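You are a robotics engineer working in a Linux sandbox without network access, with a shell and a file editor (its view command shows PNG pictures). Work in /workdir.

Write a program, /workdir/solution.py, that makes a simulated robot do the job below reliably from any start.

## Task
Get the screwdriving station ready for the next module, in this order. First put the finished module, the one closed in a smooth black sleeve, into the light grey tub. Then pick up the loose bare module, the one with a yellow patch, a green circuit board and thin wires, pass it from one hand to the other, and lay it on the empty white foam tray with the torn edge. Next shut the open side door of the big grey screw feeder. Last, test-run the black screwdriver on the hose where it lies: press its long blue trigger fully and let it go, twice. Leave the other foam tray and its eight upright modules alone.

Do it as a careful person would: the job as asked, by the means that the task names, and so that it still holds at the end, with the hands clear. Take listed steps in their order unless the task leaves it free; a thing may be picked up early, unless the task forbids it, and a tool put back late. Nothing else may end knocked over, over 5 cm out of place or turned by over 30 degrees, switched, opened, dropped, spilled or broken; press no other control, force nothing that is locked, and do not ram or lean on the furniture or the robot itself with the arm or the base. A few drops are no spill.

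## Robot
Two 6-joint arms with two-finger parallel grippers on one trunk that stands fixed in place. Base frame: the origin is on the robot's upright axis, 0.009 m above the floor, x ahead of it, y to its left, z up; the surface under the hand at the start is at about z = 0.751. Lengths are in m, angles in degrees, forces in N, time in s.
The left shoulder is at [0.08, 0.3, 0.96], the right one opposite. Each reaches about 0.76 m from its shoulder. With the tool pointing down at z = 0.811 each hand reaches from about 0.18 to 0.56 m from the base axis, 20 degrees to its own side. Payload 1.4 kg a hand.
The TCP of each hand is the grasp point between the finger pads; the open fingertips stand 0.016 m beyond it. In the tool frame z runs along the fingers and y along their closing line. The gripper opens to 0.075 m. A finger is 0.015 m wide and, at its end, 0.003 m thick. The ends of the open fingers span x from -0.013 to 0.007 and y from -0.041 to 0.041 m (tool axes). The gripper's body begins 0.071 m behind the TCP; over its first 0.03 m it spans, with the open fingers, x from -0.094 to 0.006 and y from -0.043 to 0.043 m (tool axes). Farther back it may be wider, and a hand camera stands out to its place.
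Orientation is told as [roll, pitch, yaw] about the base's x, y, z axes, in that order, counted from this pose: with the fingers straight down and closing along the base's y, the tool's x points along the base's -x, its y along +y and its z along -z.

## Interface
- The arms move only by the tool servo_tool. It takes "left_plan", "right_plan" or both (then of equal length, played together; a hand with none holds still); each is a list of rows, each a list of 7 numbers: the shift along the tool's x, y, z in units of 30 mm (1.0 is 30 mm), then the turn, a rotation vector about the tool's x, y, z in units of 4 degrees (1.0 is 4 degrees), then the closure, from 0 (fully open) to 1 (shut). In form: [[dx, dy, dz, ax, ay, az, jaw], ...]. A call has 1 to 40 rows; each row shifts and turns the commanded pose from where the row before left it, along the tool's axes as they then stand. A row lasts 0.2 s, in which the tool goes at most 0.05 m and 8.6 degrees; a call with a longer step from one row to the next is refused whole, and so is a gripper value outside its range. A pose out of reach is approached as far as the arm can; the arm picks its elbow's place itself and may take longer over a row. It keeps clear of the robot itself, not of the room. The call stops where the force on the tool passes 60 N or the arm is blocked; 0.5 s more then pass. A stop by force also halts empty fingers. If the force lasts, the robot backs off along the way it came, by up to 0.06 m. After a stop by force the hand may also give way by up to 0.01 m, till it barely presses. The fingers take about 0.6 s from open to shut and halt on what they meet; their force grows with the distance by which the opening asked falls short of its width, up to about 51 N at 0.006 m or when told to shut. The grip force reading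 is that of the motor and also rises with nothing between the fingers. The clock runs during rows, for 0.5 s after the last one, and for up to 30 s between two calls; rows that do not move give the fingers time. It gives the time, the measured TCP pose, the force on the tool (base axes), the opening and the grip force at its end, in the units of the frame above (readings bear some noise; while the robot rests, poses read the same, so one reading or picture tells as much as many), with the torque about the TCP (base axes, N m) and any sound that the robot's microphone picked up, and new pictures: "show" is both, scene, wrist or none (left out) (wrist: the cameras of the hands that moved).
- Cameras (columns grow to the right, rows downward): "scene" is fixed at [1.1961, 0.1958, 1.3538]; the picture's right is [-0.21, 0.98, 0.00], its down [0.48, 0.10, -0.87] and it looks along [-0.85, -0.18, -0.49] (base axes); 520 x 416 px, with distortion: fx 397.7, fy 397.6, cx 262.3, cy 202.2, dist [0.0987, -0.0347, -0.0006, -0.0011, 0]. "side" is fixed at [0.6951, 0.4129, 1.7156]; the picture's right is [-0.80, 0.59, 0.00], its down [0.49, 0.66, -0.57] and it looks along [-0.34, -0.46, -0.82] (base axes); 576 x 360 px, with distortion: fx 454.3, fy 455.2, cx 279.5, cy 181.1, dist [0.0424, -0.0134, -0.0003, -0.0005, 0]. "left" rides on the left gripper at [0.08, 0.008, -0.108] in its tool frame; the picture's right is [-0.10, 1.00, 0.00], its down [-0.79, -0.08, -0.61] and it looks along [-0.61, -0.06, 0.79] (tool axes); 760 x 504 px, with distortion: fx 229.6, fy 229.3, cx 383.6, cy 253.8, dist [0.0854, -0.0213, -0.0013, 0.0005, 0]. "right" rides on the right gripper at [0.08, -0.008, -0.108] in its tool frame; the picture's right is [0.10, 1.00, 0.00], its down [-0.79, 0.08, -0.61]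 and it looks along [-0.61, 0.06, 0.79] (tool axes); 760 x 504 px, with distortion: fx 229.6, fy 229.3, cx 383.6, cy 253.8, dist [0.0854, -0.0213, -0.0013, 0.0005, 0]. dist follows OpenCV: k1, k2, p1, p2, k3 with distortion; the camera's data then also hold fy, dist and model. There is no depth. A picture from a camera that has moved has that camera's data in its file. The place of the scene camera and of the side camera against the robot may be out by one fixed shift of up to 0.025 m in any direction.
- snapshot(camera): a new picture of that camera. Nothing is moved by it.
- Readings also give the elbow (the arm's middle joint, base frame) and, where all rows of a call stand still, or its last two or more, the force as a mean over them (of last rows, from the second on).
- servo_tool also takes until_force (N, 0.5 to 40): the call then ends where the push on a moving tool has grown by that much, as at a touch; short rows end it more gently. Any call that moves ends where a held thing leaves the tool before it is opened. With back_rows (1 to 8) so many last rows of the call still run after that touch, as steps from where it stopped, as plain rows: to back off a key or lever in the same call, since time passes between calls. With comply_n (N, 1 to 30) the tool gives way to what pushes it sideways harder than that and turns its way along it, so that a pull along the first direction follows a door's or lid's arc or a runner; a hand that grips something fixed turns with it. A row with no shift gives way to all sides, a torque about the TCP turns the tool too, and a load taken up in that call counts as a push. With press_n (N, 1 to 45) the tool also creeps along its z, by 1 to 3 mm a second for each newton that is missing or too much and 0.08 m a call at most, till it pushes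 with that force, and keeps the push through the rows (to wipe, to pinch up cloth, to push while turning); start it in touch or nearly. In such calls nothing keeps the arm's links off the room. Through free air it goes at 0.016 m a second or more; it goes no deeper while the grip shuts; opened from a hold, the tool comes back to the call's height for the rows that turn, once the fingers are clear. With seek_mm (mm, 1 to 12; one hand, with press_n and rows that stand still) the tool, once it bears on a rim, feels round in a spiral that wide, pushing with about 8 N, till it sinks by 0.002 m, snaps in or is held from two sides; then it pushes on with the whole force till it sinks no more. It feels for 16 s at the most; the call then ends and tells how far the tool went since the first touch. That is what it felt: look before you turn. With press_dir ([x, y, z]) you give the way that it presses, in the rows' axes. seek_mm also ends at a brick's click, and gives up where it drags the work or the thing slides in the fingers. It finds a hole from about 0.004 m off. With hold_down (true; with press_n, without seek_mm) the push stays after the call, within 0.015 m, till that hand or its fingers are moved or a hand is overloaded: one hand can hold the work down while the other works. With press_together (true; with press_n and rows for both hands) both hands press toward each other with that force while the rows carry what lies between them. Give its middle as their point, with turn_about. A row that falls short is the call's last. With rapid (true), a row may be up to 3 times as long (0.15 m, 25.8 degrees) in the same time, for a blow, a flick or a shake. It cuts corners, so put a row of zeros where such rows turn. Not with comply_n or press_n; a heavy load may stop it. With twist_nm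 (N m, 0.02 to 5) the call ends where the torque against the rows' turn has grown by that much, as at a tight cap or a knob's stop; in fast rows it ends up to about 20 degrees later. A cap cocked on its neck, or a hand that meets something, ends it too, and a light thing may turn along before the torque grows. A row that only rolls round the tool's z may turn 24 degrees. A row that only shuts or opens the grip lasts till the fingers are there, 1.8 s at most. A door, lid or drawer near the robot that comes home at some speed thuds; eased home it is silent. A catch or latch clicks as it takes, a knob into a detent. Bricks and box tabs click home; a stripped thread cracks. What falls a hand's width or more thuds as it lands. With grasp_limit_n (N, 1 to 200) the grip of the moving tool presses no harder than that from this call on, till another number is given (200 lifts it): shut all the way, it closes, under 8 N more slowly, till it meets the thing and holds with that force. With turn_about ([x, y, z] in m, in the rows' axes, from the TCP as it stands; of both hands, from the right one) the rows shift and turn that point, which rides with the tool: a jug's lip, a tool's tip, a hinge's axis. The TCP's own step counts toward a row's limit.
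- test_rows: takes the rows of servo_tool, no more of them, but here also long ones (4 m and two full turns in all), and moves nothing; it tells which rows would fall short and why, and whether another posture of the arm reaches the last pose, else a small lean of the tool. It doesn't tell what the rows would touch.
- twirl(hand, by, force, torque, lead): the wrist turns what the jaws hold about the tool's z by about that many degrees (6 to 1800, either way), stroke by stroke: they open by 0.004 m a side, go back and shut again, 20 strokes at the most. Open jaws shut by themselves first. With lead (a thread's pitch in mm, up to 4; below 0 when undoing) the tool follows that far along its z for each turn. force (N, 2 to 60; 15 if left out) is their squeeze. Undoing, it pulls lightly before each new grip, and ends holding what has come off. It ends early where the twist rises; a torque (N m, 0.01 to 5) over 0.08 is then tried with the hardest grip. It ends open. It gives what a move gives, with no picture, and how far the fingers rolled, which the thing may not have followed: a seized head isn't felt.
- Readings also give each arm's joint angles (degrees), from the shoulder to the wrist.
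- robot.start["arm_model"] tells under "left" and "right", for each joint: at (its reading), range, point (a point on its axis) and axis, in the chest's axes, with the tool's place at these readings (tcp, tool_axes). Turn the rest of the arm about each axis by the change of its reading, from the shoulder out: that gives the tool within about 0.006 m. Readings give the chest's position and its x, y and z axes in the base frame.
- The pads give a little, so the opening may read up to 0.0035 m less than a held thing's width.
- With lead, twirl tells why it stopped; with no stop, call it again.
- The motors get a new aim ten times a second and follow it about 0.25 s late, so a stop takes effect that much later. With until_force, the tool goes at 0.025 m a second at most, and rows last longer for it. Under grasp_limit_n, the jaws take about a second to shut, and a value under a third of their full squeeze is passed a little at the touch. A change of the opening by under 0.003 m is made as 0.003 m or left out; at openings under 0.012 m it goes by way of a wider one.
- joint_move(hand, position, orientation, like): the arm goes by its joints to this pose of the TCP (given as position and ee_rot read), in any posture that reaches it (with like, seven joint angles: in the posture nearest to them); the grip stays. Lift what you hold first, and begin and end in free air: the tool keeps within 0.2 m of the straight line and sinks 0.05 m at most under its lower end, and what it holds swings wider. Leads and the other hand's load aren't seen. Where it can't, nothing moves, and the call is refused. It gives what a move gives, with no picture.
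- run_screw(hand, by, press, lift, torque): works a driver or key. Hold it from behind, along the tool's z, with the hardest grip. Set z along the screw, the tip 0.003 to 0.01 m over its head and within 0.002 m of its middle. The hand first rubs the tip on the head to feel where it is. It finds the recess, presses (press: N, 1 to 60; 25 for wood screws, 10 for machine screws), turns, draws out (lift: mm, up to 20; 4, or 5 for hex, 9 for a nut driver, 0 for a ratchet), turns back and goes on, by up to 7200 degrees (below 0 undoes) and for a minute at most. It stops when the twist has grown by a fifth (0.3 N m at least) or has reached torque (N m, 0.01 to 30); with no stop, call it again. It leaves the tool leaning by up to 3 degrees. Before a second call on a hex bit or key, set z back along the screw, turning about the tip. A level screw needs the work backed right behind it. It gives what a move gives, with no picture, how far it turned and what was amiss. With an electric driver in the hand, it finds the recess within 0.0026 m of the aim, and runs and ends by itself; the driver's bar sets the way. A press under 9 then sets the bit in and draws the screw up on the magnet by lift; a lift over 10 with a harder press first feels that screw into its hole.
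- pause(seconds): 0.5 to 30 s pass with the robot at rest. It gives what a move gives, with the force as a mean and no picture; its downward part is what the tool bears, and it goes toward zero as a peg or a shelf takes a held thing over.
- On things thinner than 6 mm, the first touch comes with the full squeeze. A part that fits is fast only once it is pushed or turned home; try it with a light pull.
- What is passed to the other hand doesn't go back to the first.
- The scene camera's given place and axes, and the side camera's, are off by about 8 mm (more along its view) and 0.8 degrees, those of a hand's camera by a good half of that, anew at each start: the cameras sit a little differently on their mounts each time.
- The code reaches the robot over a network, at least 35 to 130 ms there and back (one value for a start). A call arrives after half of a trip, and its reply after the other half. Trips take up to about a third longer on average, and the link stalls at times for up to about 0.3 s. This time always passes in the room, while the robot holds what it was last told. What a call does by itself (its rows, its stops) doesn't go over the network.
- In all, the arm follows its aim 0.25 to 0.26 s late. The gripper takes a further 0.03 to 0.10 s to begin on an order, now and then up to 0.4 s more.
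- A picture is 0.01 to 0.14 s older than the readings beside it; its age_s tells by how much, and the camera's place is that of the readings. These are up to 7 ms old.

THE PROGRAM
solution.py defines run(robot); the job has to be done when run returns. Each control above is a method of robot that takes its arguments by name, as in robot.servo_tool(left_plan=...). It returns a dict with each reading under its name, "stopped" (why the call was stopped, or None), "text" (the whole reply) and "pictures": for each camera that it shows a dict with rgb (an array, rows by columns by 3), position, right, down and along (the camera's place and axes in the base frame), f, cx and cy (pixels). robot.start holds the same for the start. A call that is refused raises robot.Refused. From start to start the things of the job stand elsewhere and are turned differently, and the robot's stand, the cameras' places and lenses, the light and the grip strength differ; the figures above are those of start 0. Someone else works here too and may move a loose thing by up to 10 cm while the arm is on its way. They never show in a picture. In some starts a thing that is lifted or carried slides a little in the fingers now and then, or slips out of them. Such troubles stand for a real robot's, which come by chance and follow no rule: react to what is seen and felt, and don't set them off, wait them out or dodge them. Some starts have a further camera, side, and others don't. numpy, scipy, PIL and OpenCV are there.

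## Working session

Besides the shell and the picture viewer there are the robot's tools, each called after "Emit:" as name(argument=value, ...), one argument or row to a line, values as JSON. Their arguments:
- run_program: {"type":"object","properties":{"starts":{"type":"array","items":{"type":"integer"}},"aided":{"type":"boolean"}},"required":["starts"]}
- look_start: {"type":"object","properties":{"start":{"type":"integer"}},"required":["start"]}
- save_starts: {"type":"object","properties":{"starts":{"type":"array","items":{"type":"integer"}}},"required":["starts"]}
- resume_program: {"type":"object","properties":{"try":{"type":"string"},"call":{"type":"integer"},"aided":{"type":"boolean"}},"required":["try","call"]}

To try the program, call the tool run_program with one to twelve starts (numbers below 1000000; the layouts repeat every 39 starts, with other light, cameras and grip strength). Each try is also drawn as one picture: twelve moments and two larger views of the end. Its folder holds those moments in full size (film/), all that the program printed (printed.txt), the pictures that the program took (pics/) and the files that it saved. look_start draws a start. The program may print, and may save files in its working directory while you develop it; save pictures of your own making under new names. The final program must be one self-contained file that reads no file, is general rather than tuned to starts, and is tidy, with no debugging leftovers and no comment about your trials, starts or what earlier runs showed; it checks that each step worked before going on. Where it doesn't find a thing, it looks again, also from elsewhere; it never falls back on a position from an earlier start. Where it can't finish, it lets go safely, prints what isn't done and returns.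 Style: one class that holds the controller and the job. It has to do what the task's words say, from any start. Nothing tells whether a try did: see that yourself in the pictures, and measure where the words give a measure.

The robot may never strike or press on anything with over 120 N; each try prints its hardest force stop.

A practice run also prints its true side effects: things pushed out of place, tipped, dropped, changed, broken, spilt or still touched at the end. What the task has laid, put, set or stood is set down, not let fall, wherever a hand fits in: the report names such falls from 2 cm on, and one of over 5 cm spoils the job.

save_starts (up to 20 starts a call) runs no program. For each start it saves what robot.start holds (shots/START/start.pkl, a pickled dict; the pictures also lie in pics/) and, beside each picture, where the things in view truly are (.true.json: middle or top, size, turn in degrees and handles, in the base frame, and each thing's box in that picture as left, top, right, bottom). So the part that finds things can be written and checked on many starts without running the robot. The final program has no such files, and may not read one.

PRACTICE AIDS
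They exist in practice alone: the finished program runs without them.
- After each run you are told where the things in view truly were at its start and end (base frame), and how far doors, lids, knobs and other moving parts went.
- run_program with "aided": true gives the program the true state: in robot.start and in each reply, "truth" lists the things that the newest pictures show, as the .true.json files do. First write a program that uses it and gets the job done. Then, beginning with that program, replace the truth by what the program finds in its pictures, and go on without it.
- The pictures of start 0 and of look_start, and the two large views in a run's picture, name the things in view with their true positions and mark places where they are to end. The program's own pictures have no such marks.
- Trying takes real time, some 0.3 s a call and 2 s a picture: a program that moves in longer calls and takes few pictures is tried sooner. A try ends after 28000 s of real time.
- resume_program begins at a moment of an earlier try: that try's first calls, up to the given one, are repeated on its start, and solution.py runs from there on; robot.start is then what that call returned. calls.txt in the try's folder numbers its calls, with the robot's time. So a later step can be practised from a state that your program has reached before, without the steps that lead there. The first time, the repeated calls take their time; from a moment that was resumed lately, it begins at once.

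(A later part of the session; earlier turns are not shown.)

```bash
cd /workdir/dev && cat p5_job.py
```

```text
    # ---------------------------------------------------------------- planning grasps

    @staticmethod
    def holds(name, pose, grips, tilts=(-30, -15, 0, 10, 20, 30, 40, 48)):
        """Ways to take a module with the fingers closing level: the tool's poses, from square
        to skewed, and how the module then lies in the tool. The tilts are in degrees."""
        holds = []
        for (point, axis, width, cost), side, tilt in product(grips, (-1, 1), np.radians(tilts)):
            if abs(pose[2, axis]) < 0.5:
                spot = moved(pose, np.array([point]) / 1000)[0] + 0.002 * UP
                heading = bearing(pose[:3, axis]) + side * np.pi / 2
                tools = frame(spot, aim(heading + SKEWS, tilt)) @ frame(-PAD)
                holds.append(SimpleNamespace(name=name, tools=tools, width=width / 1000, cost=cost,
                                             carried=inverse(tools[0]) @ pose))
        return holds

    def giving_holds(self, pose):
        """The giver takes the bare module by its board, leaning away from the head."""
        holds = self.holds("bare module", pose, [BY_BOARD], [48])
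        return [hold for hold in holds if hold.carried[2, 0] < -0.6]

    def receiving_holds(self, pose, tilts=(64,)):
        """The receiver takes it by the head, from the other end."""
        holds = self.holds("bare module", pose, [BY_HEAD], tilts)
        return [hold for hold in holds if hold.carried[2, 0] > 0.3]

    def plan_pick(self, hand, hold):
        """The cost of picking a module up with a hold, and the tool's pose for it."""
        stops = [(hand, raised(hold.tools, height)) for height in (0, HOVER / 2, HOVER)]
        touch = ("bench", "low clutter", "tray", hold.name)
        cost, best = self.cheapest(hold.cost + 3 * abs(SKEWS), stops, hold.width + 0.02, touch)
        return cost, hold.tools[best]

    def plan_drop(self, hand, hold, spots, costs, floor=0.0, giver=None):
        """The cost of laying a module flat on the best of these spots, and the tool's pose for it.
        If a giver is named, the module must then lie so that this hand can take it to give it."""
        heading, tilt = combinations(HEADINGS, np.radians(np.r_[-30:45:10, 44:61:4]))
        tools = frame(axes=aim(heading, tilt))
        lean = np.arccos(abs((tools @ hold.carried)[:, 2, 2]).clip(0, 1))
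        pose, spot = combinations(np.flatnonzero(lean < 0.5), range(len(spots)))
        if not len(pose):
            return np.inf, None
        outline = np.vstack([moved(hold.carried, corners(hold.name)), APEX])
        tools = tools[pose]
        lowest = moved(tools, outline)[..., 2].min(1)
        tools[:, :2, 3] = spots[spot] - moved(tools, outline).mean(1)[:, :2]
        tools[:, 2, 3] = self.bench + floor + 0.001 - lowest
        stops = [(hand, tools), (hand, raised(tools, HOVER - floor))]
        if giver:
            lying = tools @ hold.carried
            lying = frame(lying[:, :3, 3], turn(2, bearing(lying[:, :3, 0])))
            taking = lying @ inverse(self.giving_holds(np.eye(4))[0].carried)
            stops += [(giver, taking), (giver, raised(taking))]
        touch = ("bench", "tray" if floor else "bench", hold.name)
        cost, best = self.cheapest(costs[spot] + 4 * lean[pose], stops, hold.width + 0.014, touch)
        return cost, tools[best]

    def plan_delivery(self, hand, hold):
        """Plans to lay a module where it belongs, as near the middle as may be."""
        holder = HOLDERS[hold.name]
        floor, half = FLOORS[holder]
        offsets = np.stack(combinations(*[np.arange(-4, 5) * 0.01] * 2), -1)
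        offsets = offsets[norm(offsets) < min(half) - 0.023]
        spots = self.things[holder][:2, 3] + offsets @ self.things[holder][:2, :2].T
        return self.plan_drop(hand, hold, spots, (norm(offsets) / 0.02) ** 2, floor)

    def free_spots(self, name):
        """Spots of bare bench among the things of the job, and a cost for each that grows with
        the distance from the named module and with the nearness of all else."""
        spots = GRID[::20, ::20].reshape(-1, 2)
        known = np.vstack([moved(pose, corners(thing)) for thing, pose in self.things.items()])
        outline = cv2.convexHull(known[:, :2].astype(np.float32))
        inside = [cv2.pointPolygonTest(outline, tuple(spot), True) > -0.04 for spot in spots]
        room = self.room(spots, name).min(0)
        free = inside & (room > 0.045)
        away = norm(spots[free] - self.things[name][:2, 3])
        return spots[free], 2 * away + 5 * np.exp(-room[free] / 0.03)

    def plan_transfer(self, name, hands, plan_drop):
        """The best hand, hold and tool pose to pick a module up so that it can be laid down."""
        least, plan = np.inf, None
        for hand, hold in product(hands, self.holds(name, self.things[name], GRIPS[name])):
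            cost, tool = self.plan_pick(hand, hold)
            if cost < least:
                cost += plan_drop(hand, hold)[0]
            if cost < least:
                least, plan = cost, (hand, hold, tool)
        return plan

    # ---------------------------------------------------------------- handling

    def reach_down(self, hand, hold, tool):
        """Sets the open fingers around a module, after a last look at it from just above."""
        self.arms[hand].opening = hold.width + 0.04
        self.travel(hand, raised(tool))
        tool = self.confirm(hand, hold.name) @ tool
        self.arms[hand].opening = hold.width + 0.02
        self.slide(hand, raised(tool, 0.024))
        self.settle(hand, raised(tool, 0.024), 0.0025)
        self.slide(hand, tool, 0.04)
        require(self.settle(hand, tool) < 0.006, f"the fingers didn't get around the {hold.name}")

    def is_holding(self, hand):
        """Tells whether the fingers still hold their load. The thin board can't be told from
        nothing by the opening, so then the hand's camera decides."""
        load = self.arms[hand].load
        if load.width > 0.01:
            return self.width(hand) > 0.01
        views, seed = [self.look(hand)], self.tool(hand) @ load.carried
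        spread = (0.004, 0.004, 0.004, 0.1, 0.1, 0.1)
        score = self.fit(SHAPES[load.name].parts, views, seed[None], spread)[1]
        self.trace("holding", round(score, 2), self.width(hand))
        return score > 0.35

    def check_load(self, hand):
        """Makes sure that the load is still in the hand. If not, it will be looked for below."""
        name = self.arms[hand].load.name
        if not self.is_holding(hand):
            self.unload(hand)
            raise RuntimeError(f"the {name} is not in the {hand} hand")

    def unload(self, hand):
        """Notes that the load has left the hand."""
        arm = self.arms[hand]
        pose = self.tool(hand) @ arm.load.carried
        pose[2, 3] = min(pose[2, 3], self.bench + 0.02)
        self.note(arm.load.name, pose)
        self.moved_at[arm.load.name] = len(self.views)
        arm.load = None

    def grip(self, hand, hold):
        """Shuts the fingers on a module and checks their opening against its width."""
        self.set_fingers(hand, 0)
        self.hold_still(hand, 3)
        self.trace("grip", hand, self.width(hand), hold.width)
        if not -0.007 < self.width(hand) - hold.width < 0.009:
            self.set_fingers(hand, hold.width + 0.02)
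            raise RuntimeError(f"the fingers didn't close on the {hold.name}")
        self.arms[hand].load = hold
        self.solids.pop(hold.name, None)

    def pick(self, hand, hold, tool):
        self.reach_down(hand, hold, tool)
        self.grip(hand, hold)
        self.slide(hand, raised(self.tool(hand)))
        self.check_load(hand)

    def lay_down(self, hand, plan, holder=None):
        """Carries the load to a planned pose, on the bench or in a holder, and lets it go."""
        (cost, tool), load = plan, self.arms[hand].load
        require(cost < np.inf, f"the {hand} hand can't lay the {load.name} down")
        height = HOVER - (FLOORS[holder][0] if holder else 0)
        self.travel(hand, raised(tool, height))
        if holder:
            self.confirm(hand, holder)
        self.settle(hand, raised(tool, height), 0.004)
        self.slide(hand, tool, 0.04)
        self.settle(hand, tool, 0.003)
        self.check_load(hand)
        require(self.tool(hand)[2, 3] < tool[2, 3] + 0.012, f"the {load.name} didn't come down")
        self.set_fingers(hand, self.width(hand) + 0.014)
        self.unload(hand)
        self.slide(hand, raised(self.tool(hand), height))

    def lay_aside(self, hand, giver=None):
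        load = self.arms[hand].load
        self.lay_down(hand, self.plan_drop(hand, load, *self.free_spots(load.name), giver=giver))

    def deliver(self, hand):
        """Lays the load where it belongs, or on the bench if this hand can't get there."""
        load = self.arms[hand].load
        self.locate(HOLDERS[load.name])
        plan = self.plan_delivery(hand, load)
        if plan[0] < np.inf:
            self.lay_down(hand, plan, HOLDERS[load.name])
        else:
            self.lay_aside(hand)

    def nudge_toward(self, name, taker):
        """Slides a module toward a hand that can't reach it, with one finger of the other."""
        hand, choices = OTHER[taker], []
        for hold, side in product(self.holds(name, self.things[name], GRIPS[name]), (-1, 1)):
            ends = hold.tools @ frame((0, 0.08 * side, 0))
            costs = 3 * abs(SKEWS) + 30 * norm(ends[:, :2, 3] - self.arms[taker].base[:2])
            stops = [(hand, poses) for poses in (raised(hold.tools), hold.tools, ends)]
            cost, best = self.cheapest(costs, stops, hold.width + 0.02, ("bench", name))
            choices.append((cost, hold, hold.tools[best], side))
        cost, hold, tool, side = min(choices, key=lambda choice: choice[0])
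        require(cost < np.inf, f"no hand can get at the {name}")
        self.reach_down(hand, hold, tool)
        self.slide(hand, self.tool(hand) @ frame((0, 0.08 * side, 0)), 0.04)
        self.slide(hand, self.tool(hand) @ frame((0, -0.008 * side, 0)), 0.04)
        self.note(name, self.tool(hand) @ hold.carried)
        self.moved_at[name] = len(self.views)
        self.slide(hand, raised(self.tool(hand)))

    def take_to_give(self):
        """Picks the bare module up with a hand whose partner reaches the tray. Where it doesn't
        lie right for that, it is only turned or brought nearer for the next try."""
        name, received = "bare module", self.receiving_holds(np.eye(4))[0]
        onward = {hand: self.plan_delivery(OTHER[hand], received)[0] for hand in SIDE}
        giver = min(onward, key=onward.get)
        require(onward[giver] < np.inf, "no hand reaches the tray")
        choices = [(*self.plan_pick(hand, hold), hand, hold)
                   for hand, hold in product(SIDE, self.giving_holds(self.things[name]))]
        choices = [choice for choice in choices
                   if choice[0] < np.inf and onward[choice[2]] < onward[giver] + 2]
        if choices:
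            _, tool, hand, hold = min(choices, key=lambda choice: choice[0] + onward[choice[2]])
            self.pick(hand, hold, tool)
            return
        spots = self.free_spots(name)
        plan = self.plan_transfer(name, [giver],
                                  lambda hand, hold: self.plan_drop(hand, hold, *spots, giver=hand))
        if plan:
            self.pick(*plan)
            self.lay_aside(giver, giver)
        else:
            self.nudge_toward(name, giver)

    def present(self, giver):
        """Holds the bare module out low over the bench, where both hands get at it easily."""
        load, receiver = self.arms[giver].load, OTHER[giver]
        spots, costs = self.free_spots(load.name)
        spot, heading = combinations(range(len(spots)), HEADINGS)
        places = np.c_[spots[spot], np.full(len(spot), self.bench + HOVER + 0.008)]
        gives = frame(places, aim(heading, np.radians(48))) @ frame(-PAD)
        module = frame(axes=aim(0, np.radians(48))) @ load.carried
        takes = gives @ load.carried @ inverse(self.receiving_holds(module)[0].carried)
        stops = [(hand, drawn_back(tools, length)) for length in (0, 0.05)
                 for hand, tools in ((giver, gives), (receiver, takes))]
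        cost, best = self.cheapest(0.3 * costs[spot], stops, 0.055, least=0.012, parked=True)
        require(cost < np.inf, "there is no place to pass the module")
        self.travel(giver, gives[best])
        self.check_load(giver)

    def hand_over(self, giver):
        """The other hand looks at the module, takes it by the head, and the giver lets go."""
        self.present(giver)
        load, receiver = self.arms[giver].load, OTHER[giver]
        parts, pose, first = SHAPES[load.name].parts, self.tool(giver) @ load.carried, len(self.views) - 1
        self.arms[receiver].opening = FULL_OPENING
        for _ in range(2):
            self.look_at(pose[:3, 3], UP - 0.6 * pose[:3, 0], [receiver])
        for standoff in (0.045, 0):
            pose, score = self.fit(parts, self.views[first:], pose[None],
                                   (0.004, 0.004, 0.004, 0.1, 0.1, 0.15), 24)
            self.trace("in hand", round(score, 2), to_vector(inverse(self.tool(giver) @ load.carried) @ pose))
            require(score > 0.35, "the module is not to be seen in the hand")
            holds = self.receiving_holds(pose, range(56, 81, 3))
            require(holds, "the module has rolled over in the hand")
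            tools = np.array([hold.tools[0] for hold in holds])
            stops = [(receiver, drawn_back(tools, length)) for length in (0, 0.045)]
            cost, best = self.cheapest(0.3 * np.arange(len(holds)), stops, 0.058, ("hand",))
            require(cost < np.inf, "the other hand can't get at the module")
            if standoff:
                self.travel(receiver, drawn_back(tools[best], standoff))
                self.settle(receiver, drawn_back(tools[best], standoff), 0.003)
                self.look(receiver)
        self.arms[receiver].opening = 0.058
        self.slide(receiver, tools[best], 0.04)
        require(self.settle(receiver, tools[best]) < 0.006, "the other hand didn't get there")
        self.grip(receiver, holds[best])
        self.receiver, self.arms[giver].load = receiver, None
        self.set_fingers(giver, 0.018)
        self.slide(giver, drawn_back(self.tool(giver), 0.05), 0.04)
        self.check_load(receiver)

    def press(self, hand, way, surplus):
        """Presses harder and harder with the fingertips until something clicks, then harder by a
        surplus factor, and eases off. Tells whether it clicked.

        Far out, the wrist is too weak for a square push, so that is slanted a little.
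        """
        joints, start, clicks = self.joints(hand), self.arms[hand].sent, self.clicks
        tool, levers = self.tool(hand), self.leverage(hand, joints)
        longest = max(levers[3:], key=lambda lever: abs(lever @ way))
        relief = np.sign(longest @ way) * ((longest @ way) * way - longest)
        slant = np.clip((abs(longest @ way) - WRIST_STRENGTH / 45) / norm(relief), 0, 0.17)
        torques = levers @ (way + slant * relief / norm(relief))
        most = min(45, WRIST_STRENGTH / abs(torques[3:]).max())

        def lean(*forces):
            bent = self.tool(hand, joints + np.outer(forces, torques / JOINT_STIFFNESS))
            ran = self.send(hand, bent @ inverse(tool) @ start)
            self.trace("lean", forces[-1], (self.tool(hand) - tool)[:3, 3] * 1000, self.reading[hand + "_force"], self.clicks)
            gone, asked = (norm((pose - tool)[:3, 3]) for pose in (self.tool(hand), bent[-1]))
            return ran and gone < 0.012 + 0.06 * asked

        for force in np.linspace(0, most, int(most / 3) + 1)[1:]:
            held = lean(force, force)
            if self.clicks > clicks or not held:
                break
        if held:
            hardest = min(surplus * force + 3, most)
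            lean(*np.linspace(force, hardest, 4), hardest, hardest)
        if not self.reading["stopped"]:
            lean(*np.linspace(force, 0, 5))
        return self.clicks > clicks

    def back_off(self):
        """After a setback: frees both hands and notes a load that is gone."""
        for hand, arm in self.arms.items():
            if self.clearance(hand, self.joints(hand))[0] < 0.015:
                tool = self.tool(hand)
                escapes = np.array([raised(drawn_back(tool, back), up) for back, up in
                                    ((0, 0.04), (0.03, 0.03), (0.05, 0))])
                cost, best = self.cheapest(np.zeros(3), [(hand, escapes)], least=-0.005, parked=False)
                if cost < np.inf:
                    self.slide(hand, escapes[best])
            if arm.load and not self.is_holding(hand):
                self.unload(hand)

    # ---------------------------------------------------------------- the job

    def carrier(self):
        return next((hand for hand, arm in self.arms.items() if arm.load), None)

    def survey(self):
        if not self.views:
            self.calibrate()
        self.map_clutter()
        self.locate("screwdriver", closely=False)
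        self.locate("feeder", closely=False)
        self.solids["door"] = [block(*DOOR_SWEEP, self.things["feeder"] @ HINGE)]
        for name in ("tray", "tub", *HOLDERS):
            self.locate(name, closely=name in FLOORS)
        self.map_clutter()
        return True

    def stow_sleeved_module(self):
        name = "sleeved module"
        if not self.carrier():
            self.locate(name)
            if self.is_in_holder(name):
                return True
            plan = self.plan_transfer(name, SIDE, self.plan_delivery)
            if not plan:
                tub = self.things["tub"][:3, 3]
                self.nudge_toward(name, min(SIDE, key=lambda hand: norm(self.arms[hand].base - tub)))
                return False
            self.pick(*plan)
        self.deliver(self.carrier())
        return False

    def pass_bare_module(self):
        name = "bare module"
        if not self.carrier():
            self.locate(name)
            if not self.receiver:
                self.take_to_give()
            elif self.is_in_holder(name):
                return True
            else:
                plan = self.plan_transfer(name, [self.receiver], self.plan_delivery)
                require(plan, f"the {self.receiver} hand can't get at the {name}")
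                self.pick(*plan)
        hand = self.carrier()
        if hand and not self.receiver:
            if self.arms[hand].load.width < 0.01:
                self.hand_over(hand)
            else:
                self.lay_aside(hand, hand)
        if self.receiver:
            self.deliver(self.receiver)
        return False

    def shut_door(self):
        """Pushes the door along its arc with the shut fingertips until its catch clicks."""
        angle = self.see_door()
        if (self.door_clicked and angle < 0.2) or (self.door_pushes > 1 and angle < 0.06):
            return True
        require(self.door_pushes < 4, "the door doesn't stay shut")
        hinge = self.things["feeder"] @ HINGE
        heading, tilt, roll, radius, height, lead = combinations(
            np.radians(np.arange(-130, -19, 10)), np.radians([30, 45, 60, 75, 90]),
            np.radians([-90, -45, 0, 45, 90]), [0.075, 0.095, 0.11], [0.19, 0.25], [0.25, 0.45, 0.7])
        axes = hinge[:3, :3] @ aim(heading, tilt, roll)

        def on_arc(angles):
            tips = hinge @ frame(axes=turn(2, -angles)) @ frame(np.c_[-radius, 0 * radius, height])
            return frame(tips[:, :3, 3], axes) @ frame(-APEX)

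        starts, ajar = max(angle, 0) + lead, self.solids["door"]
        costs = 1 + axes[:, :, 2] @ hinge[:3, 1] + 15 * abs(radius - 0.095) + lead + 0.1 * abs(roll)
        choices = []
        for hand in SIDE:
            joints, reached = self.solve(hand, on_arc(starts))
            self.solids["door"] = ajar
            reached[reached] = self.clearance(hand, joints[reached], 0, parked=True) > 0.012
            self.solids["door"] = [block(*box, hinge) for box in DOOR_BOXES]
            stops = [(hand, on_arc(share * starts)) for share in (0, 0.3, 0.6, 1)]
            choices.append((*self.cheapest(np.where(reached, costs, np.inf), stops, 0,
                                           ("door", "feeder")), hand))
        self.solids["door"] = ajar
        cost, best, hand = min(choices)
        require(cost < np.inf, "no hand can get at the door")
        self.trace("door plan", hand, round(cost, 2), np.degrees([heading[best], tilt[best], roll[best]]), radius[best], height[best], lead[best])
        ends = np.full(len(starts), 0.01 - 0.035 * self.door_pushes)
        arc = np.array([on_arc(angles)[best] for angles in np.linspace(starts, ends, 16)])
        self.set_fingers(hand, 0, 10)
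        self.travel(hand, arc[0])
        clicks = self.clicks
        if self.follow(hand, self.solve(hand, arc)[0], 0.04) and self.clicks == clicks:
            self.press(hand, -hinge[:3, 1], 1)
        self.door_pushes += 1
        self.door_clicked |= self.clicks > clicks
        self.solids["door"] = [block(*box, hinge) for box in DOOR_BOXES]
        self.follow(hand, self.solve(hand, arc[::-1])[0], 0.1)
        self.arms[hand].opening = FULL_OPENING
        return False

    def test_screwdriver(self):
        """Presses the trigger down with the shut fingertips, past its click, and lets it go.
        The hand stands so that the wrist has the least to bear."""
        require(self.trigger_misses < 5, "the trigger doesn't give")
        self.locate("screwdriver")
        heading, tilt, roll = combinations(HEADINGS, np.radians(np.arange(0, 63, 1.5)),
                                           np.radians([0, -90, 90]))
        spot = moved(self.things["screwdriver"], [TRIGGER_END])[0]
        tools, choices = frame(spot, aim(heading, tilt, roll)) @ frame(-APEX), []
        for hand in SIDE:
            levers = self.leverage(hand, self.solve(hand, tools)[0])[:, 3:, 2]
            costs = 100 * np.maximum(abs(levers).max(1), 0.07) + 3 * abs(tilt - 0.1)
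            stops = [(hand, raised(tools, height)) for height in (-0.004, 0.04)]
            choices.append((*self.cheapest(costs + tilt * abs(roll), stops, 0, ["screwdriver"]), hand))
        cost, best, hand = min(choices)
        require(cost < np.inf, "no hand can get at the trigger")
        self.trace("trigger plan", hand, round(cost, 2), np.degrees([heading[best], tilt[best], roll[best]]))
        self.arms[hand].opening = 0.04
        self.travel(hand, raised(tools[best], 0.04))
        tool = self.confirm(hand, "screwdriver") @ tools[best]
        self.set_fingers(hand, 0, 10)
        while self.test_runs < 2:
            self.slide(hand, raised(tool, 0.008), 0.04)
            require(self.settle(hand, raised(tool, 0.008), 0.0012) < 0.005,
                    "the fingers didn't get over the trigger")
            self.slide(hand, raised(tool, -0.002), 0.02)
            clicked = self.press(hand, -UP, 1.3)
            self.test_runs += clicked
            self.trigger_misses += not clicked
            self.slide(hand, raised(tool, 0.04), 0.04)
            self.get_in_step(hand)
            require(clicked, "the trigger didn't click")
        return True

    def persist(self, step):
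        """Repeats a step, through its setbacks, until it finds its work done."""
        self.setbacks = 0
        for _ in range(14):
            try:
                if step():
                    return True
            except (RuntimeError, self.robot.Refused) as setback:
                print(f"Setback: {setback}.")
                self.back_off()
                self.setbacks += 1
        return False

    def finish(self):
        """Sets down what a hand still holds and takes both hands clear."""
        self.back_off()
        if self.carrier():
            self.persist(lambda: not self.carrier() or self.lay_aside(self.carrier()))
        for hand in (*SIDE, *SIDE):
            self.park(hand)

    def work(self):
        steps = [(self.survey, "find the things of the job"),
                 (self.stow_sleeved_module, "put the sleeved module into the tub"),
                 (self.pass_bare_module, "pass the bare module over and lay it on the tray"),
                 (self.shut_door, "shut the feeder's door"),
                 (self.test_screwdriver, "test-run the screwdriver twice")]
        while steps and self.persist(steps[0][0]):
            steps.pop(0)
        self.finish()
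        print("Not done: " + "; ".join(task for _, task in steps) if steps else "The job is done.")


def run(robot):
    Station(robot).work()
```

```bash
cd /workdir/dev && cat p1_head.py p2_arm.py
```

```text
"""Gets the screwdriving station ready for the next module.

The arms first calibrate themselves: the hand cameras' pictures are matched on the mottled bench
mat, which gives the joints' true offsets, the cameras' mounts and the bench's height. Things are
then found by fitting simple shapes to the pictures, and every move is checked against them.
Lengths are in m and angles in radians unless a name or comment says degrees.
"""
from itertools import product
from types import SimpleNamespace

import cv2
import numpy as np
from scipy.spatial.transform import Rotation

SIDE = {"left": 1, "right": -1}
OTHER = {"left": "right", "right": "left"}
FINGERS_DOWN = np.diag([-1.0, 1.0, -1.0])
UP = np.array([0.0, 0.0, 1.0])
FULL_OPENING = 0.075
JOINT_FRICTION = np.radians([0.25, 0.5, 0.38, 0.22, 0.3, 0.25])
BACKLASH = np.radians([0.12, 0.04, 0.02, 0, 0.07, 0.04])
JOINT_STIFFNESS = np.array([80, 80, 80, 10, 10, 10])
WRIST_STRENGTH = 3.6
HEADINGS = np.radians(np.arange(0, 360, 10))
SKEWS = np.radians([0, -8, 8, -16, 16, -24, 24])
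HOVER = 0.046
WORKPLACE_RADIUS = 0.68

# The bench is mapped on a grid of this pitch.
PITCH = 0.002
GRID = np.dstack(np.meshgrid(np.arange(0.04, 0.94, PITCH), np.arange(-0.56, 0.78, PITCH)))

# One finger's outline near its tip as its own camera sees it (tool frame, y from the pad).
FINGER_OUTLINE = np.array([[6.5, 9.3, -14.4], [6.5, 6.2, -0.5], [6.5, 2.8, 15.6], [6.2, 0, 15.4],
                           [-3.7, 0, 15.6], [-21.8, 0, -6.3]]) / 1000
FINGERTIP = np.array([0.0065, 0.0015, 0.016])
APEX = FINGERTIP * (1, 0, 1)
PAD = np.array([0, 0, 0.009])


def turn(axis, angle):
    """Rotation matrices about a coordinate axis (0, 1, 2); the angle may be an array."""
    angle = np.asarray(angle, float)
    i, j = (axis + 1) % 3, (axis + 2) % 3
    matrix = np.zeros(angle.shape + (3, 3))
    matrix[..., axis, axis] = 1
    matrix[..., i, i] = matrix[..., j, j] = np.cos(angle)
    matrix[..., j, i] = np.sin(angle)
    matrix[..., i, j] = -np.sin(angle)
    return matrix


def frame(position=(0, 0, 0), axes=np.eye(3)):
    """4 x 4 poses from positions and rotation matrices."""
    position = np.asarray(position, float)
    pose = np.zeros(np.broadcast_shapes(position.shape[:-1], axes.shape[:-2]) + (4, 4))
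    pose[..., :3, :3], pose[..., :3, 3], pose[..., 3, 3] = axes, position, 1
    return pose


def from_vector(vector):
    return frame(vector[..., :3], Rotation.from_rotvec(vector[..., 3:]).as_matrix())


def to_vector(pose):
    angles = Rotation.from_matrix(pose[..., :3, :3]).as_rotvec()
    return np.concatenate([pose[..., :3, 3], angles], -1)


def inverse(pose):
    return np.linalg.inv(pose)


def moved(pose, points):
    """Points given in the frame of a pose (or of several), in its parent frame."""
    return np.asarray(points) @ np.swapaxes(pose[..., :3, :3], -1, -2) + pose[..., None, :3, 3]


def norm(vectors):
    return np.linalg.norm(vectors, axis=-1)


def bearing(vector):
    return np.arctan2(vector[..., 1], vector[..., 0])


def aim(heading, tilt, roll=0.0):
    """Tool axes with the fingers tilted from straight down toward a heading."""
    return turn(2, heading) @ turn(1, -np.asarray(tilt)) @ turn(2, roll) @ FINGERS_DOWN


def combinations(*ranges):
    """All combinations of the ranges' values, one array for each range."""
    return [values.ravel() for values in np.meshgrid(*ranges, indexing="ij")]


def masked_blur(image, mask, sigma):
    blurred = cv2.GaussianBlur(image * mask, (0, 0), sigma)
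    return blurred / (cv2.GaussianBlur(mask, (0, 0), sigma) + 1e-4)


def surroundings(image, mask):
    """Around each pixel, the mean of a picture where the mask is set."""
    value, weight = (cv2.resize(part, None, fx=0.125, fy=0.125, interpolation=cv2.INTER_AREA)
                     for part in (image * mask, mask))
    overall = (value.sum() + 0.4) / (weight.sum() + 1)
    value, weight = (cv2.GaussianBlur(part, (0, 0), 2.5) for part in (value, weight))
    return cv2.resize((value + 0.02 * overall) / (weight + 0.02), image.shape[::-1])


def peak(score):
    """A score picture's highest value and its place to a part of a pixel; None at the rim."""
    _, best, _, (u, v) = cv2.minMaxLoc(score)
    if not (0 < u < score.shape[1] - 1 and 0 < v < score.shape[0] - 1):
        return best, None
    before = np.array([score[v, u - 1], score[v - 1, u]])
    after = np.array([score[v, u + 1], score[v + 1, u]])
    return best, (u, v) + 0.5 * (before - after) / (before + after - 2 * best - 1e-9)


def project(view, points):
    """Pixels of base-frame points in a view; far outside the picture if they are out of sight."""
    local = (np.asarray(points) - view.pose[:3, 3]) @ view.pose[:3, :3]
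    depth = np.maximum(local[..., 2], 1e-3)
    x, y = local[..., 0] / depth, local[..., 1] / depth
    k1, k2, p1, p2, k3 = view.dist
    r2 = np.minimum(x * x + y * y, 4.2)
    gain, near = 1 + r2 * (k1 + r2 * (k2 + r2 * k3)), r2 < 4.2
    u = x * gain + near * (2 * p1 * x * y + p2 * (r2 + 2 * x * x))
    v = y * gain + near * (2 * p2 * x * y + p1 * (r2 + 2 * y * y))
    return np.clip(np.stack([u, v], -1) * view.focal + view.centre, -2e4, 2e4)


def rays(view, pixels):
    """Unit rays through pixels, in the camera's frame."""
    flat = (np.asarray(pixels, float).reshape(-1, 1, 2) - view.centre) / view.focal
    flat = cv2.undistortPointsIter(flat, np.eye(3), view.dist, None, None, (3, 30, 1e-7))[:, 0]
    ray = np.c_[flat, np.ones(len(flat))]
    return ray / norm(ray)[:, None]


def unproject(view, pixels, height):
    """Where the rays through pixels meet a level plane."""
    ray = rays(view, pixels) @ view.pose[:3, :3].T
    reach = (height - view.pose[2, 3]) / np.minimum(ray[:, 2:], -1e-3)
    return view.pose[:3, 3] + ray * reach


def sample(image, pixels):
    """Values of a picture at an array of pixels with two leading dimensions; 0 outside it."""
    return cv2.remap(image, pixels.astype(np.float32), None, cv2.INTER_LINEAR)


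def block(low, high, pose=np.eye(4)):
    """A box between two corners (mm) in the frame of a pose, as its own pose and half its size."""
    low, high = np.array([low, high]) / 1000
    return pose @ frame((low + high) / 2), (high - low) / 2


def skin(colour, low, high, faces, rounding=(0, 0, 0), weight=1.0, steps=7, least=-1.0):
    """Points on faces (x low, X high, ...) of a rounded box in mm, with their area vectors.

    A thing only counts as found where the evidence of this part's colour is over least.
    """
    low, high, rounding = np.array([low, high, rounding]) / 1000
    counts = np.ceil(steps * np.sqrt((high - low) / (high - low).max())).astype(int) + 1
    points, areas = [], []
    for face in faces:
        axis = "xyz".index(face.lower())
        i, j = (axis + 1) % 3, (axis + 2) % 3
        mesh = np.full((counts[j], counts[i], 3), (high if face.isupper() else low)[axis])
        mesh[..., i], mesh[..., j] = np.meshgrid(np.linspace(low[i], high[i], counts[i]),
                                                 np.linspace(low[j], high[j], counts[j]))
        core = np.clip(mesh, low + rounding, high - rounding)
        out = (mesh - core) / np.maximum(rounding, 1e-9)
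        mesh = core + rounding * out / np.maximum(norm(out), 1)[..., None]
        a, b, c, d = mesh[:-1, :-1], mesh[:-1, 1:], mesh[1:, 1:], mesh[1:, :-1]
        points.append((a + b + c + d).reshape(-1, 3) / 4)
        areas.append(np.cross(c - a, d - b).reshape(-1, 3) * (0.5 if face.isupper() else -0.5))
    return SimpleNamespace(colour=colour, points=np.vstack(points),
                           areas=weight * np.vstack(areas), least=least)


def mat_around(pose, level, radius, slope):
    """A ring of bare mat around a thing, in its frame. The points face outward by the slope,
    so that those behind the thing don't count."""
    outward = turn(2, np.linspace(0, 2 * np.pi, 60, endpoint=False))[:, :, 0]
    points = moved(inverse(pose), np.r_[pose[:2, 3], level] + radius * outward)
    return SimpleNamespace(colour="mat", points=points, areas=(UP + slope * outward) @ pose[:3, :3])


# The things, each in its own frame and in mm: how it looks, the boxes that it fills, the mark by
# which it is first spotted (colour, place, radius) and the ring of mat around it (radius, slope).
# A module's origin is its middle, with the grey cap toward -x. The feeder's is the foot of the
# front corner beside the door, and the screwdriver's lies under the trigger, nose toward +x.
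SHAPES = {
    "sleeved module": SimpleNamespace(
        parts=[skin("dark", (-15.5, -15.5, -7.5), (19, 15.5, 7.5), "XyYzZ", (0, 7, 7), least=0.25),
               skin("light", (-19, -16.7, -8.5), (-15.5, 16.7, 8.5), "xyYzZ", (0, 8, 8), 1.5)],
        boxes=[((-19, -16.5, -8.3), (19, 16.5, 8.3))],
        mark=("solid", (0, 0, 4), 18), ring=(34, 1.2)),
    "bare module": SimpleNamespace(
        parts=[skin("cream", (-22.5, -11.5, 7.5), (-14.5, 13, 7.5), "Z", weight=2.5, least=0.1),
               skin("light", (-31, -16, -8.7), (-27.5, 17.5, 8.7), "xyYzZ", (0, 8, 8)),
               skin("dark", (-27.5, -14.5, -7.5), (-12, 16.5, 7.5), "XYz", (0, 3, 3)),
               skin("dark", (-27.5, -13, 7.5), (-23, 15, 7.5), "Z")],
        boxes=[((-31, -17, -8.7), (-10, 17.5, 8.7)), ((-10, -17, -7.5), (20, -13, 7))],
        mark=("solid", (-21, 0, 4), 14), ring=(44, 0.8)),
    "tub": SimpleNamespace(
        parts=[skin("light", (-63, -46, 35), (63, 46, 35), "Z", (20, 20, 0), steps=18, least=0.6),
               skin("light", (-60, -43, 0), (60, 43, 35), "xXyY", (18, 18, 0), 0.5)],
        boxes=[((-66, -48, 0), (66, -37, 37)), ((-66, 37, 0), (66, 48, 37)),
               ((-66, -48, 0), (-52, 48, 37)), ((52, -48, 0), (66, 48, 37))],
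        mark=("light", (0, 0, 30), 55), ring=(72, 2.5)),
    "tray": SimpleNamespace(
        parts=[skin("light", (-66, -69, 0), (66, 69, 14), "xXyYZ", steps=14, least=0.6)],
        boxes=[((-70, -70, 0), (70, 70, 14))],
        mark=("light", (0, 0, 14), 70), ring=(100, 0.7)),
    "screwdriver": SimpleNamespace(
        parts=[skin("blue", (-32.5, -6, 44), (32.5, 6, 44), "Z", weight=8, steps=18, least=0.2),
               skin("dark", (-80, -18, 3), (66, 18, 39), "yY", (0, 18, 18), least=0.1),
               skin("solid", (90, -16, 5), (140, 16, 37), "yYZ", (0, 16, 16), 1.5),
               skin("light", (-90, -23, 0), (-83, 23, 38), "xZ", weight=0.5),
               skin("light", (-66, -4, 41), (-54, 4, 41), "Z", weight=3, steps=4),
               skin("light", (70, -12, 40), (87, 30, 40), "Z", weight=2)],
        boxes=[((-95, -26, 0), (40, 30, 44)), ((20, -24, 0), (208, 56, 46)),
               ((-20, -45, 0), (30, -25, 72)), ((30, -58, 0), (190, -25, 92))],
        mark=("blue", (0, 0, 44), 20), ring=None),
    "feeder": SimpleNamespace(
        parts=[skin("yellow", (0, -117, 113), (0, -32, 163), "x", weight=3, steps=12, least=0.3),
               skin("navy", (174, 0, 238), (305, 0, 288), "Y", weight=2, steps=14),
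               skin("solid", (0, -236, 0), (325, 0, 60), "xY", steps=16, least=0.3)],
        boxes=[((-5, -241, 0), (350, 3, 305)), ((10, -230, 300), (350, -30, 335))],
        mark=("yellow", (0, -75, 138), 35), ring=None),
}

# Where each module belongs, and there the height of the floor and half its usable size.
HOLDERS = {"sleeved module": "tub", "bare module": "tray"}
FLOORS = {"tub": (0.004, (0.052, 0.034)), "tray": (0.014, (0.056, 0.056))}

# The feeder's door: its hinge on the feeder, and its sweep, leaf and knob about that hinge.
HINGE = frame((0.157, 0.003, 0))
DOOR_SWEEP = ((-124, 0, 164), (0, 124, 262))
DOOR_BOXES = [((-124, -5, 164), (3, -2, 262)), ((-116, -2, 217), (-100, 21, 233))]
KNOB = skin("dot", (-114, 9, 219), (-102, 19, 231), "xXyYzZ", (6, 5, 6), steps=3)

TRIGGER_END = (0.026, 0, 0.044)

# Where the fingers may close on a module: point (mm), closing axis, width (mm) and reluctance.
BY_HEAD = ((-20.5, 0, 0), 1, 34, 0.0)
BY_BOARD = ((2, -15.3, 0), 1, 2, 0.0)
GRIPS = {"sleeved module": [((1, 0, 0), 1, 31, 0.0), ((0, -4, 0), 0, 38, 0.8)],
         "bare module": [BY_HEAD, ((-21, 2, 0), 0, 20, 0.3)]}


def corners(name):
    """The corners of a thing's boxes in its own frame."""
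    return np.array([corner for box in SHAPES[name].boxes for corner in product(*zip(*box))]) / 1000


def raised(poses, height=HOVER):
    return frame(UP * height) @ poses


def drawn_back(poses, length):
    return poses @ frame(-UP * length)


def require(condition, setback):
    if not condition:
        raise RuntimeError(setback)


class Station:
    """The controller of both arms and the job."""

    def __init__(self, robot):
        self.robot = robot
        self.reading = robot.start
        self.random = np.random.default_rng(0)
        self.arms = {hand: self.read_arm_model(hand) for hand in SIDE}
        self.bench = 0.76
        self.views = []
        self.matches = {}
        self.things = {}
        self.moved_at = dict.fromkeys(SHAPES, 0)
        self.clutter = {}
        self.solids = {"trunk": [(frame((0.03, 0, 0.84)), np.array([0.125, 0.42, 0.04])),
                                 (frame((0, 0, 1.2)), np.array([0.04, 0.04, 0.5]))]}
        self.clicks = 0
        self.setbacks = 0
        self.receiver = None
        self.door_pushes = 0
        self.door_clicked = False
        self.test_runs = 0
        self.trigger_misses = 0

    def trace(self, *words): pass

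    # ---------------------------------------------------------------- kinematics

    def read_arm_model(self, hand):
        """One arm's link lengths and joint ranges, with room for its calibration and state."""
        model = self.robot.start["arm_model"][hand]
        base, shoulder, _, elbow, wrist, swivel, _ = np.array(model["point"])
        angles, axis = np.radians(model["at"]), np.array(model["axis"][5])
        centre = swivel - axis * ((swivel - wrist) @ axis)
        forearm = wrist - elbow
        low, high = np.radians(np.delete(model["range"], 2, 0)).T
        crook = angles[1] + angles[3] - np.arctan2(norm(forearm[:2]), forearm[2])
        low[2] = crook
        margin = np.radians([2, 2, 12, 2, 12, 2])
        picture = self.robot.start["pictures"][hand]
        axes = np.array([picture[key] for key in ("right", "down", "along")]).T
        camera = frame(picture["position"], Rotation.from_matrix(axes).as_matrix())
        return SimpleNamespace(
            base=self.robot.start["chest position"] + np.r_[base[:2], shoulder[2]],
            links=(norm((shoulder - base)[:2]), norm(elbow - shoulder), norm(forearm),
                   norm(centre - wrist)),
            crook=crook, grip=np.array(model["tool_axes"]) @ (model["tcp"] - centre),
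            low=low + margin, high=high - margin, mount=inverse(self.read_pose(hand)) @ camera,
            errors=np.zeros(24), stand=np.eye(4), rest_error=np.eye(4), fingertips=None,
            slack=np.zeros(6), sent=self.read_pose(hand), in_step=False, opening=FULL_OPENING,
            load=None, parked=False)

    def read_pose(self, hand):
        axes = Rotation.from_euler("xyz", self.reading[f"{hand}_ee_rot"], degrees=True)
< truncated lines 328-388 >
... arm.crook, np.pi / 2 - side * swivel,
                           -side * roll], -1)
        read = joints - self.joint_error(hand, joints)
        inside = (np.minimum(joints, read) > arm.low) & (np.maximum(joints, read) < arm.high)
        return joints, inside.all(-1)

    # ---------------------------------------------------------------- clearance

    def balls(self, hand, joints, opening, load=None):
        """The arm as balls: centres, radii and parts (0 fingertip, 1 hand, 2 wrist, 3 arm)."""
        tip = [(2, 1.5, 11.5, 4.5), (-3, 1.5, 11, 4.5), (1, 4, 1, 6), (-12, 4, 0, 6),
               (-1, 7, -12, 8), (-22, 7, -13, 8)]
        root = [(-4, 12, -29, 12), (-34, 12, -29, 12)]
        root += [(x, 14, -53, 16) for x in (-7, -32, -57, -81)]
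        body = [(x, y, -73, 17) for x in (-8, -44, -82) for y in (-30, 0, 30)]
        body += [(-44, 0, z, 32) for z in (-110, -145, -180)]
        body += [(-85, 0, -95, 16), (15, 0, -113, 8), (45, 0, -113, 8),
                 (85, 8 * SIDE[hand], -114, 16)]
        fingers = [(x, side * (y + 500 * opening), z, r) for x, y, z, r in tip + root
                   for side in (-1, 1)]
        held = [(*point, 1) for point in 1000 * moved(load.carried, corners(load.name))
                ] if load else []
        groups = [[(0, 0, z, 48) for z in (0, 66, 132, 198, 264)],
                  [(-45 + z / 7, 0, z, 42) for z in (20, 70, 120, 170, 215)],
                  [(0, 0, 0, 43), (-52, 0, 74, 38), (-80, 0, 74, 39), (-72, 0, 40, 37)],
                  held + fingers + body]
        groups = [np.array(group) / 1000 for group in groups]
        centres = np.concatenate([moved(self.arms[hand].stand @ link, group[:, :3])
                                  for link, group in zip(self.links(hand, joints), groups)], -2)
        counts = [10, 4, len(held) + 2 * len(tip), 2 * len(root) + len(body)]
        return centres, np.vstack(groups)[:, 3], np.repeat([3, 2, 0, 1], counts)

    def gaps(self, points):
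        """The points' distances from each solid and from the clutter."""
        gaps = {}
        for name, boxes in self.solids.items():
            outside = [abs((points - pose[:3, 3]) @ pose[:3, :3]) - half for pose, half in boxes]
            gaps[name] = np.min([norm(np.maximum(by, 0)) + np.minimum(by.max(-1), 0)
                                 for by in outside], 0)
        for name, (distances, height) in self.clutter.items():
            cells = np.rint((points[..., :2] - GRID[0, 0]) / PITCH).astype(int)
            cells = np.clip(cells, 0, np.array(distances.shape[::-1]) - 1)
            over = np.maximum(points[..., 2] - self.bench - height, 0)
            gaps[name] = np.hypot(distances[cells[..., 1], cells[..., 0]], over)
        return gaps

    def room(self, spots, ignored=None):
        """How far spots of the bench are from each thing on it."""
        gaps = self.gaps(np.c_[spots, np.full(len(spots), self.bench + 0.008)])
        return np.maximum([gap for name, gap in gaps.items() if name != ignored], 0)

    def clearance(self, hand, joints, opening=None, touch=(), parked=False):
        """The least gap between the arm and all else, for each row of joint angles.

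        The fingertips and their load may meet what touch names. The other arm is taken as it
        stands, or as parked.
        """
        opening, other = self.width(hand) if opening is None else opening, OTHER[hand]
        centres, radii, parts = self.balls(hand, np.atleast_2d(joints), opening,
                                           self.arms[hand].load)
        gaps = {**self.gaps(centres), "bench": centres[..., 2] - self.bench}
        for name in ("trunk", *self.clutter):
            gaps[name][:, parts == 3] = 1
        gaps["self"] = norm(centres[:, :, None] - centres[:, None, :8]).min(-1) - 0.045
        gaps["self"][:, (parts > 1) | (radii > 0.03)] = 1
        posture = self.solve(other, self.parking(other))[0] if parked else self.joints(other)
        theirs, their_radii, _ = self.balls(other, posture, self.width(other), self.arms[other].load)
        square = (centres ** 2).sum(-1)[..., None] + (theirs ** 2).sum(-1) - 2 * centres @ theirs.T
        gaps["hand"] = (np.sqrt(np.maximum(square, 0)) - their_radii).min(-1)
        for name in set(touch) & set(gaps):
            gaps[name][:, parts == 0] = 1
        return (np.min(list(gaps.values()), 0) - radii).min(-1)

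    def cheapest(self, costs, stops, opening=None, touch=(), least=0.002, parked=None):
        """The cost and the number of the best choice; the cost is infinite if none will do.

        Each stop gives a hand and its tool's pose for every choice. It must be in reach and
        clear, and costs more the nearer it comes to a joint's limit or to an obstacle. After
        setbacks chance has a say, so that the same thing isn't tried again and again.
        """
        postures, costs = [], costs + 0.25 * self.setbacks * self.random.random(len(costs))
        if parked is None:
            parked = not self.arms[OTHER[stops[0][0]]].load
        for hand, poses in stops:
            arm, (joints, reached) = self.arms[hand], self.solve(hand, poses)
            spare = np.minimum(joints - arm.low, arm.high - joints).min(-1)
            costs = np.where(reached, costs + np.exp(-spare / 0.2) / len(stops), np.inf)
            postures.append((hand, joints))
        order, best = np.argsort(costs), (np.inf, 0)
        for batch in np.split(order, range(40, len(order), 40))[:50]:
            if costs[batch[0]] + 0.3 >= best[0]:
                break
            gap = np.min([self.clearance(hand, joints[batch], opening, touch, parked)
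                          for hand, joints in postures], 0) - least
            total = np.where(gap > 0, costs[batch] + np.exp(-gap / 0.008), np.inf)
            best = min(best, (total.min(), batch[total.argmin()]))
        return best

    # ---------------------------------------------------------------- motion

    def width(self, hand):
        return max(self.reading[f"{hand}_width"], 0.0)

    def send(self, hand, poses, **options):
        """Commands poses in the motors' terms, one a row. Tells whether all rows ran."""
        arm, rows = self.arms[hand], []
        for pose in poses:
            step = to_vector(inverse(arm.sent) @ pose)
            count = int(max(norm(step[:3]) / 0.048, norm(step[3:]) / 0.145)) + 1
            stops = arm.sent @ from_vector(np.linspace(0, 1, count + 1)[:, None] * step)
            for step in to_vector(inverse(stops[:-1]) @ stops[1:]):
                rows.append(np.r_[step[:3] / 0.03, np.degrees(step[3:]) / 4,
                                  1 - arm.opening / FULL_OPENING].tolist())
            arm.sent = pose
        for first in range(0, len(rows), 40):
            before, plan = self.read_joints(hand), {f"{hand}_plan": rows[first:first + 40]}
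            self.reading = self.robot.servo_tool(**plan, **options)
            self.clicks += sum("heard" in line and "click" in line
                               for line in self.reading["text"].splitlines())
            arm.slack = np.clip(arm.slack + before - self.read_joints(hand), -BACKLASH, BACKLASH)
            if self.reading["stopped"] or "out of reach" in self.reading["text"]:
                arm.sent, arm.in_step = self.read_pose(hand), False
                return False
        return True

    def get_in_step(self, hand):
        """Rows are relative to the commanded pose, so after a stop that is set anew."""
        arm, pose = self.arms[hand], self.read_pose(hand)
        if arm.in_step:
            return
        try:
            self.reading = self.robot.joint_move(
                hand=hand, position=list(self.reading[f"{hand}_position"]),
                orientation=list(self.reading[f"{hand}_ee_rot"]),
                like=list(self.reading[f"{hand}_joint angles"]))
        except self.robot.Refused:
            return
        arm.sent, arm.in_step = pose, True

    def pace(self, hand, corners, speed):
        """Rows along a path of joint angles that start and end gently."""
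        path = np.vstack([np.linspace(a, b, 12)[1:] for a, b in zip(corners, corners[1:])])
        path = np.vstack([corners[0], path])
        poses = self.tool(hand, path)
        steps = to_vector(inverse(poses[:-1]) @ poses[1:])
        swing = min(0.12, 0.9 * speed)
        cost = np.max([norm(steps[:, :3]) / (0.2 * speed), norm(steps[:, 3:]) / swing,
                       abs(np.diff(path, axis=0)).max(1) / 0.16], 0)
        clock = np.r_[0, np.cumsum(cost + 1e-6)]
        count = int(np.ceil(clock[-1] + 2))
        shares = np.minimum(np.minimum(np.arange(count) + 1, count - np.arange(count)), 3)
        times = np.cumsum(shares) / shares.sum() * clock[-1]
        return np.stack([np.interp(times, clock, column) for column in path.T], -1)

    def follow(self, hand, corners, speed=0.2, **options):
        """Goes from here along a path of true joint angles, leading them by their friction."""
        arm = self.arms[hand]
        rows = self.pace(hand, [self.joints(hand), *corners], speed)
        motion = np.diff(np.vstack([self.joints(hand), rows]), axis=0)
        heading = motion / (abs(motion).max(1, keepdims=True) + 1e-9)
        aims = rows + JOINT_FRICTION * np.tanh(8 * heading) - self.joint_error(hand, rows)
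        poses = self.links(hand, np.clip(aims, arm.low - 0.02, arm.high + 0.02))[3]
        return self.send(hand, poses, **options)

    def settle(self, hand, goal, tolerance=0.0015):
        """Creeps onto a pose that the soft joints have stopped short of. Gives what is left."""
        arm = self.arms[hand]
        for _ in range(4):
            lack = goal[:3, 3] - self.tool(hand)[:3, 3]
            lead = self.tool(hand) @ inverse(self.read_pose(hand)) @ arm.sent
            if not (tolerance < norm(lack) < 0.015 and self.solve(hand, frame(lack / 2) @ lead)[1]
                    and self.send(hand, [frame(0.8 * lack) @ arm.sent] * 2)):
                break
        return norm(goal[:3, 3] - self.tool(hand)[:3, 3])

    def line(self, hand, start, goal):
        """Joint angles along the straight line between two poses, or None if out of reach."""
        change = to_vector(inverse(start) @ goal)
        count = int(max(norm(change[:3]) / 0.012, norm(change[3:]) / 0.08)) + 2
        poses = start @ from_vector(np.linspace(0, 1, count)[1:, None] * change)
        joints, reached = self.solve(hand, poses)
        smooth = len(joints) < 2 or abs(np.diff(joints, axis=0)).max() < 0.4
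        return joints if reached[-1] and reached[1:].all() and smooth else None

    def ways(self, hand, start, goal):
        """Paths of joint angles, the more direct ones first. A load is carried low and, if
        that can be done, not over other things."""
        arm = self.arms[hand]
        direct = np.linspace(start, goal, int(abs(goal - start).max() / 0.035) + 5)
        poses = self.tool(hand, direct)
        chord = np.linspace(poses[0, :3, 3], poses[-1, :3, 3], len(poses))
        arch = 1 - abs(np.linspace(-1, 1, len(poses))[:, None]) ** 3
        bows = np.stack(combinations(np.arange(-5, 6), np.arange(-5, 6), np.arange(6)), -1)
        bows = bows[np.argsort(norm(bows * (1, 1, 0.9)))[:200]]
        for careful in (True, False) if arm.load else (False,):
            for bow in bows * (0.03, 0.03, 0.008 if arm.load else 0.03):
                poses[:, :3, 3] = chord + arch * bow
                path, reached = self.solve(hand, poses)
                if not reached[2:].all() or abs(np.diff(path, axis=0)).max() > 0.2:
                    continue
                room = np.minimum(self.room(poses[:, :2, 3]), 0.045)
                if not careful or (room.min(1) > room[:, [0, -1]].min(1) - 0.01).all():
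                    yield path
        for spread in np.repeat([0, 0.1, 0.2, 0.35, 0.5], [1, 40, 60, 60, 60]):
            shares = np.sort(self.random.random((self.random.integers(1, 3), 1)), 0)
            vias = start + shares * (goal - start) + self.random.normal(0, spread, (len(shares), 6))
            vias[:, 1] -= spread
            stops = [start, *np.clip(vias, arm.low + spread / 4, arm.high - spread / 4), goal]
            yield np.vstack([np.linspace(a, b, int(abs(b - a).max() / 0.035) + 3)
                             for a, b in zip(stops, stops[1:])])

    def route(self, hand, goal):
        """A clear path of joint angles from here to the goal's, or None."""
        start, margin = self.joints(hand), 0.014 if self.arms[hand].load else 0.025
        ends = np.minimum(self.clearance(hand, [start, goal]) - 0.003, margin)
        for path in self.ways(hand, start, goal):
            need = np.minimum(ends[0] + 0.03 * abs(path - start).max(1),
                              ends[1] + 0.03 * abs(path - goal).max(1)).clip(None, margin)
            if all((self.clearance(hand, path[rows]) >= need[rows]).all()
                   for rows in (slice(2, None, 5), slice(None))):
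                return path[1:]
        return None

    def go(self, hand, goal):
        """Takes the tool to a pose by a clear path. Tells whether it got there."""
        joints, reached = self.solve(hand, goal)
        if self.clearance(hand, self.joints(hand))[0] > 0.015:
            self.get_in_step(hand)
        path = self.route(hand, joints) if reached else None
        return path is not None and self.follow(hand, path, 0.1 if self.arms[hand].load else 0.2)

    def parking(self, hand, outward=0.85):
        """The tool's pose above the bench near its own shoulder, swung outward by an angle."""
        place = np.r_[self.arms[hand].base[:2], self.bench + 0.22]
        return frame(place, turn(2, outward * SIDE[hand])) @ frame((0.235, 0, 0), FINGERS_DOWN)

    def park(self, hand):
        """Takes an empty hand out of the way."""
        arm = self.arms[hand]
        if not arm.parked and not arm.load:
            arm.parked = self.go(hand, self.parking(hand))

    def go_alone(self, hand, goal):
        """Like go, but first takes the other hand out of the way if that is empty."""
        self.park(OTHER[hand])
        self.arms[hand].parked = False
        return self.go(hand, goal)

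    def travel(self, hand, goal):
        require(self.go_alone(hand, goal), f"the {hand} hand didn't get where it was going")

    def slide(self, hand, goal, speed=0.06, **options):
        """Takes the tool straight to a pose that was checked beforehand."""
        path = self.line(hand, self.tool(hand), goal)
        if path is None:
            path = [self.solve(hand, goal)[0]]
        return self.follow(hand, path, speed, **options)

    def hold_still(self, hand, rows, **options):
        self.send(hand, [self.arms[hand].sent] * rows, **options)

    def set_fingers(self, hand, opening, force=20):
        self.arms[hand].opening = float(np.clip(opening, 0, FULL_OPENING))
        self.hold_still(hand, 3, grasp_limit_n=force)
```

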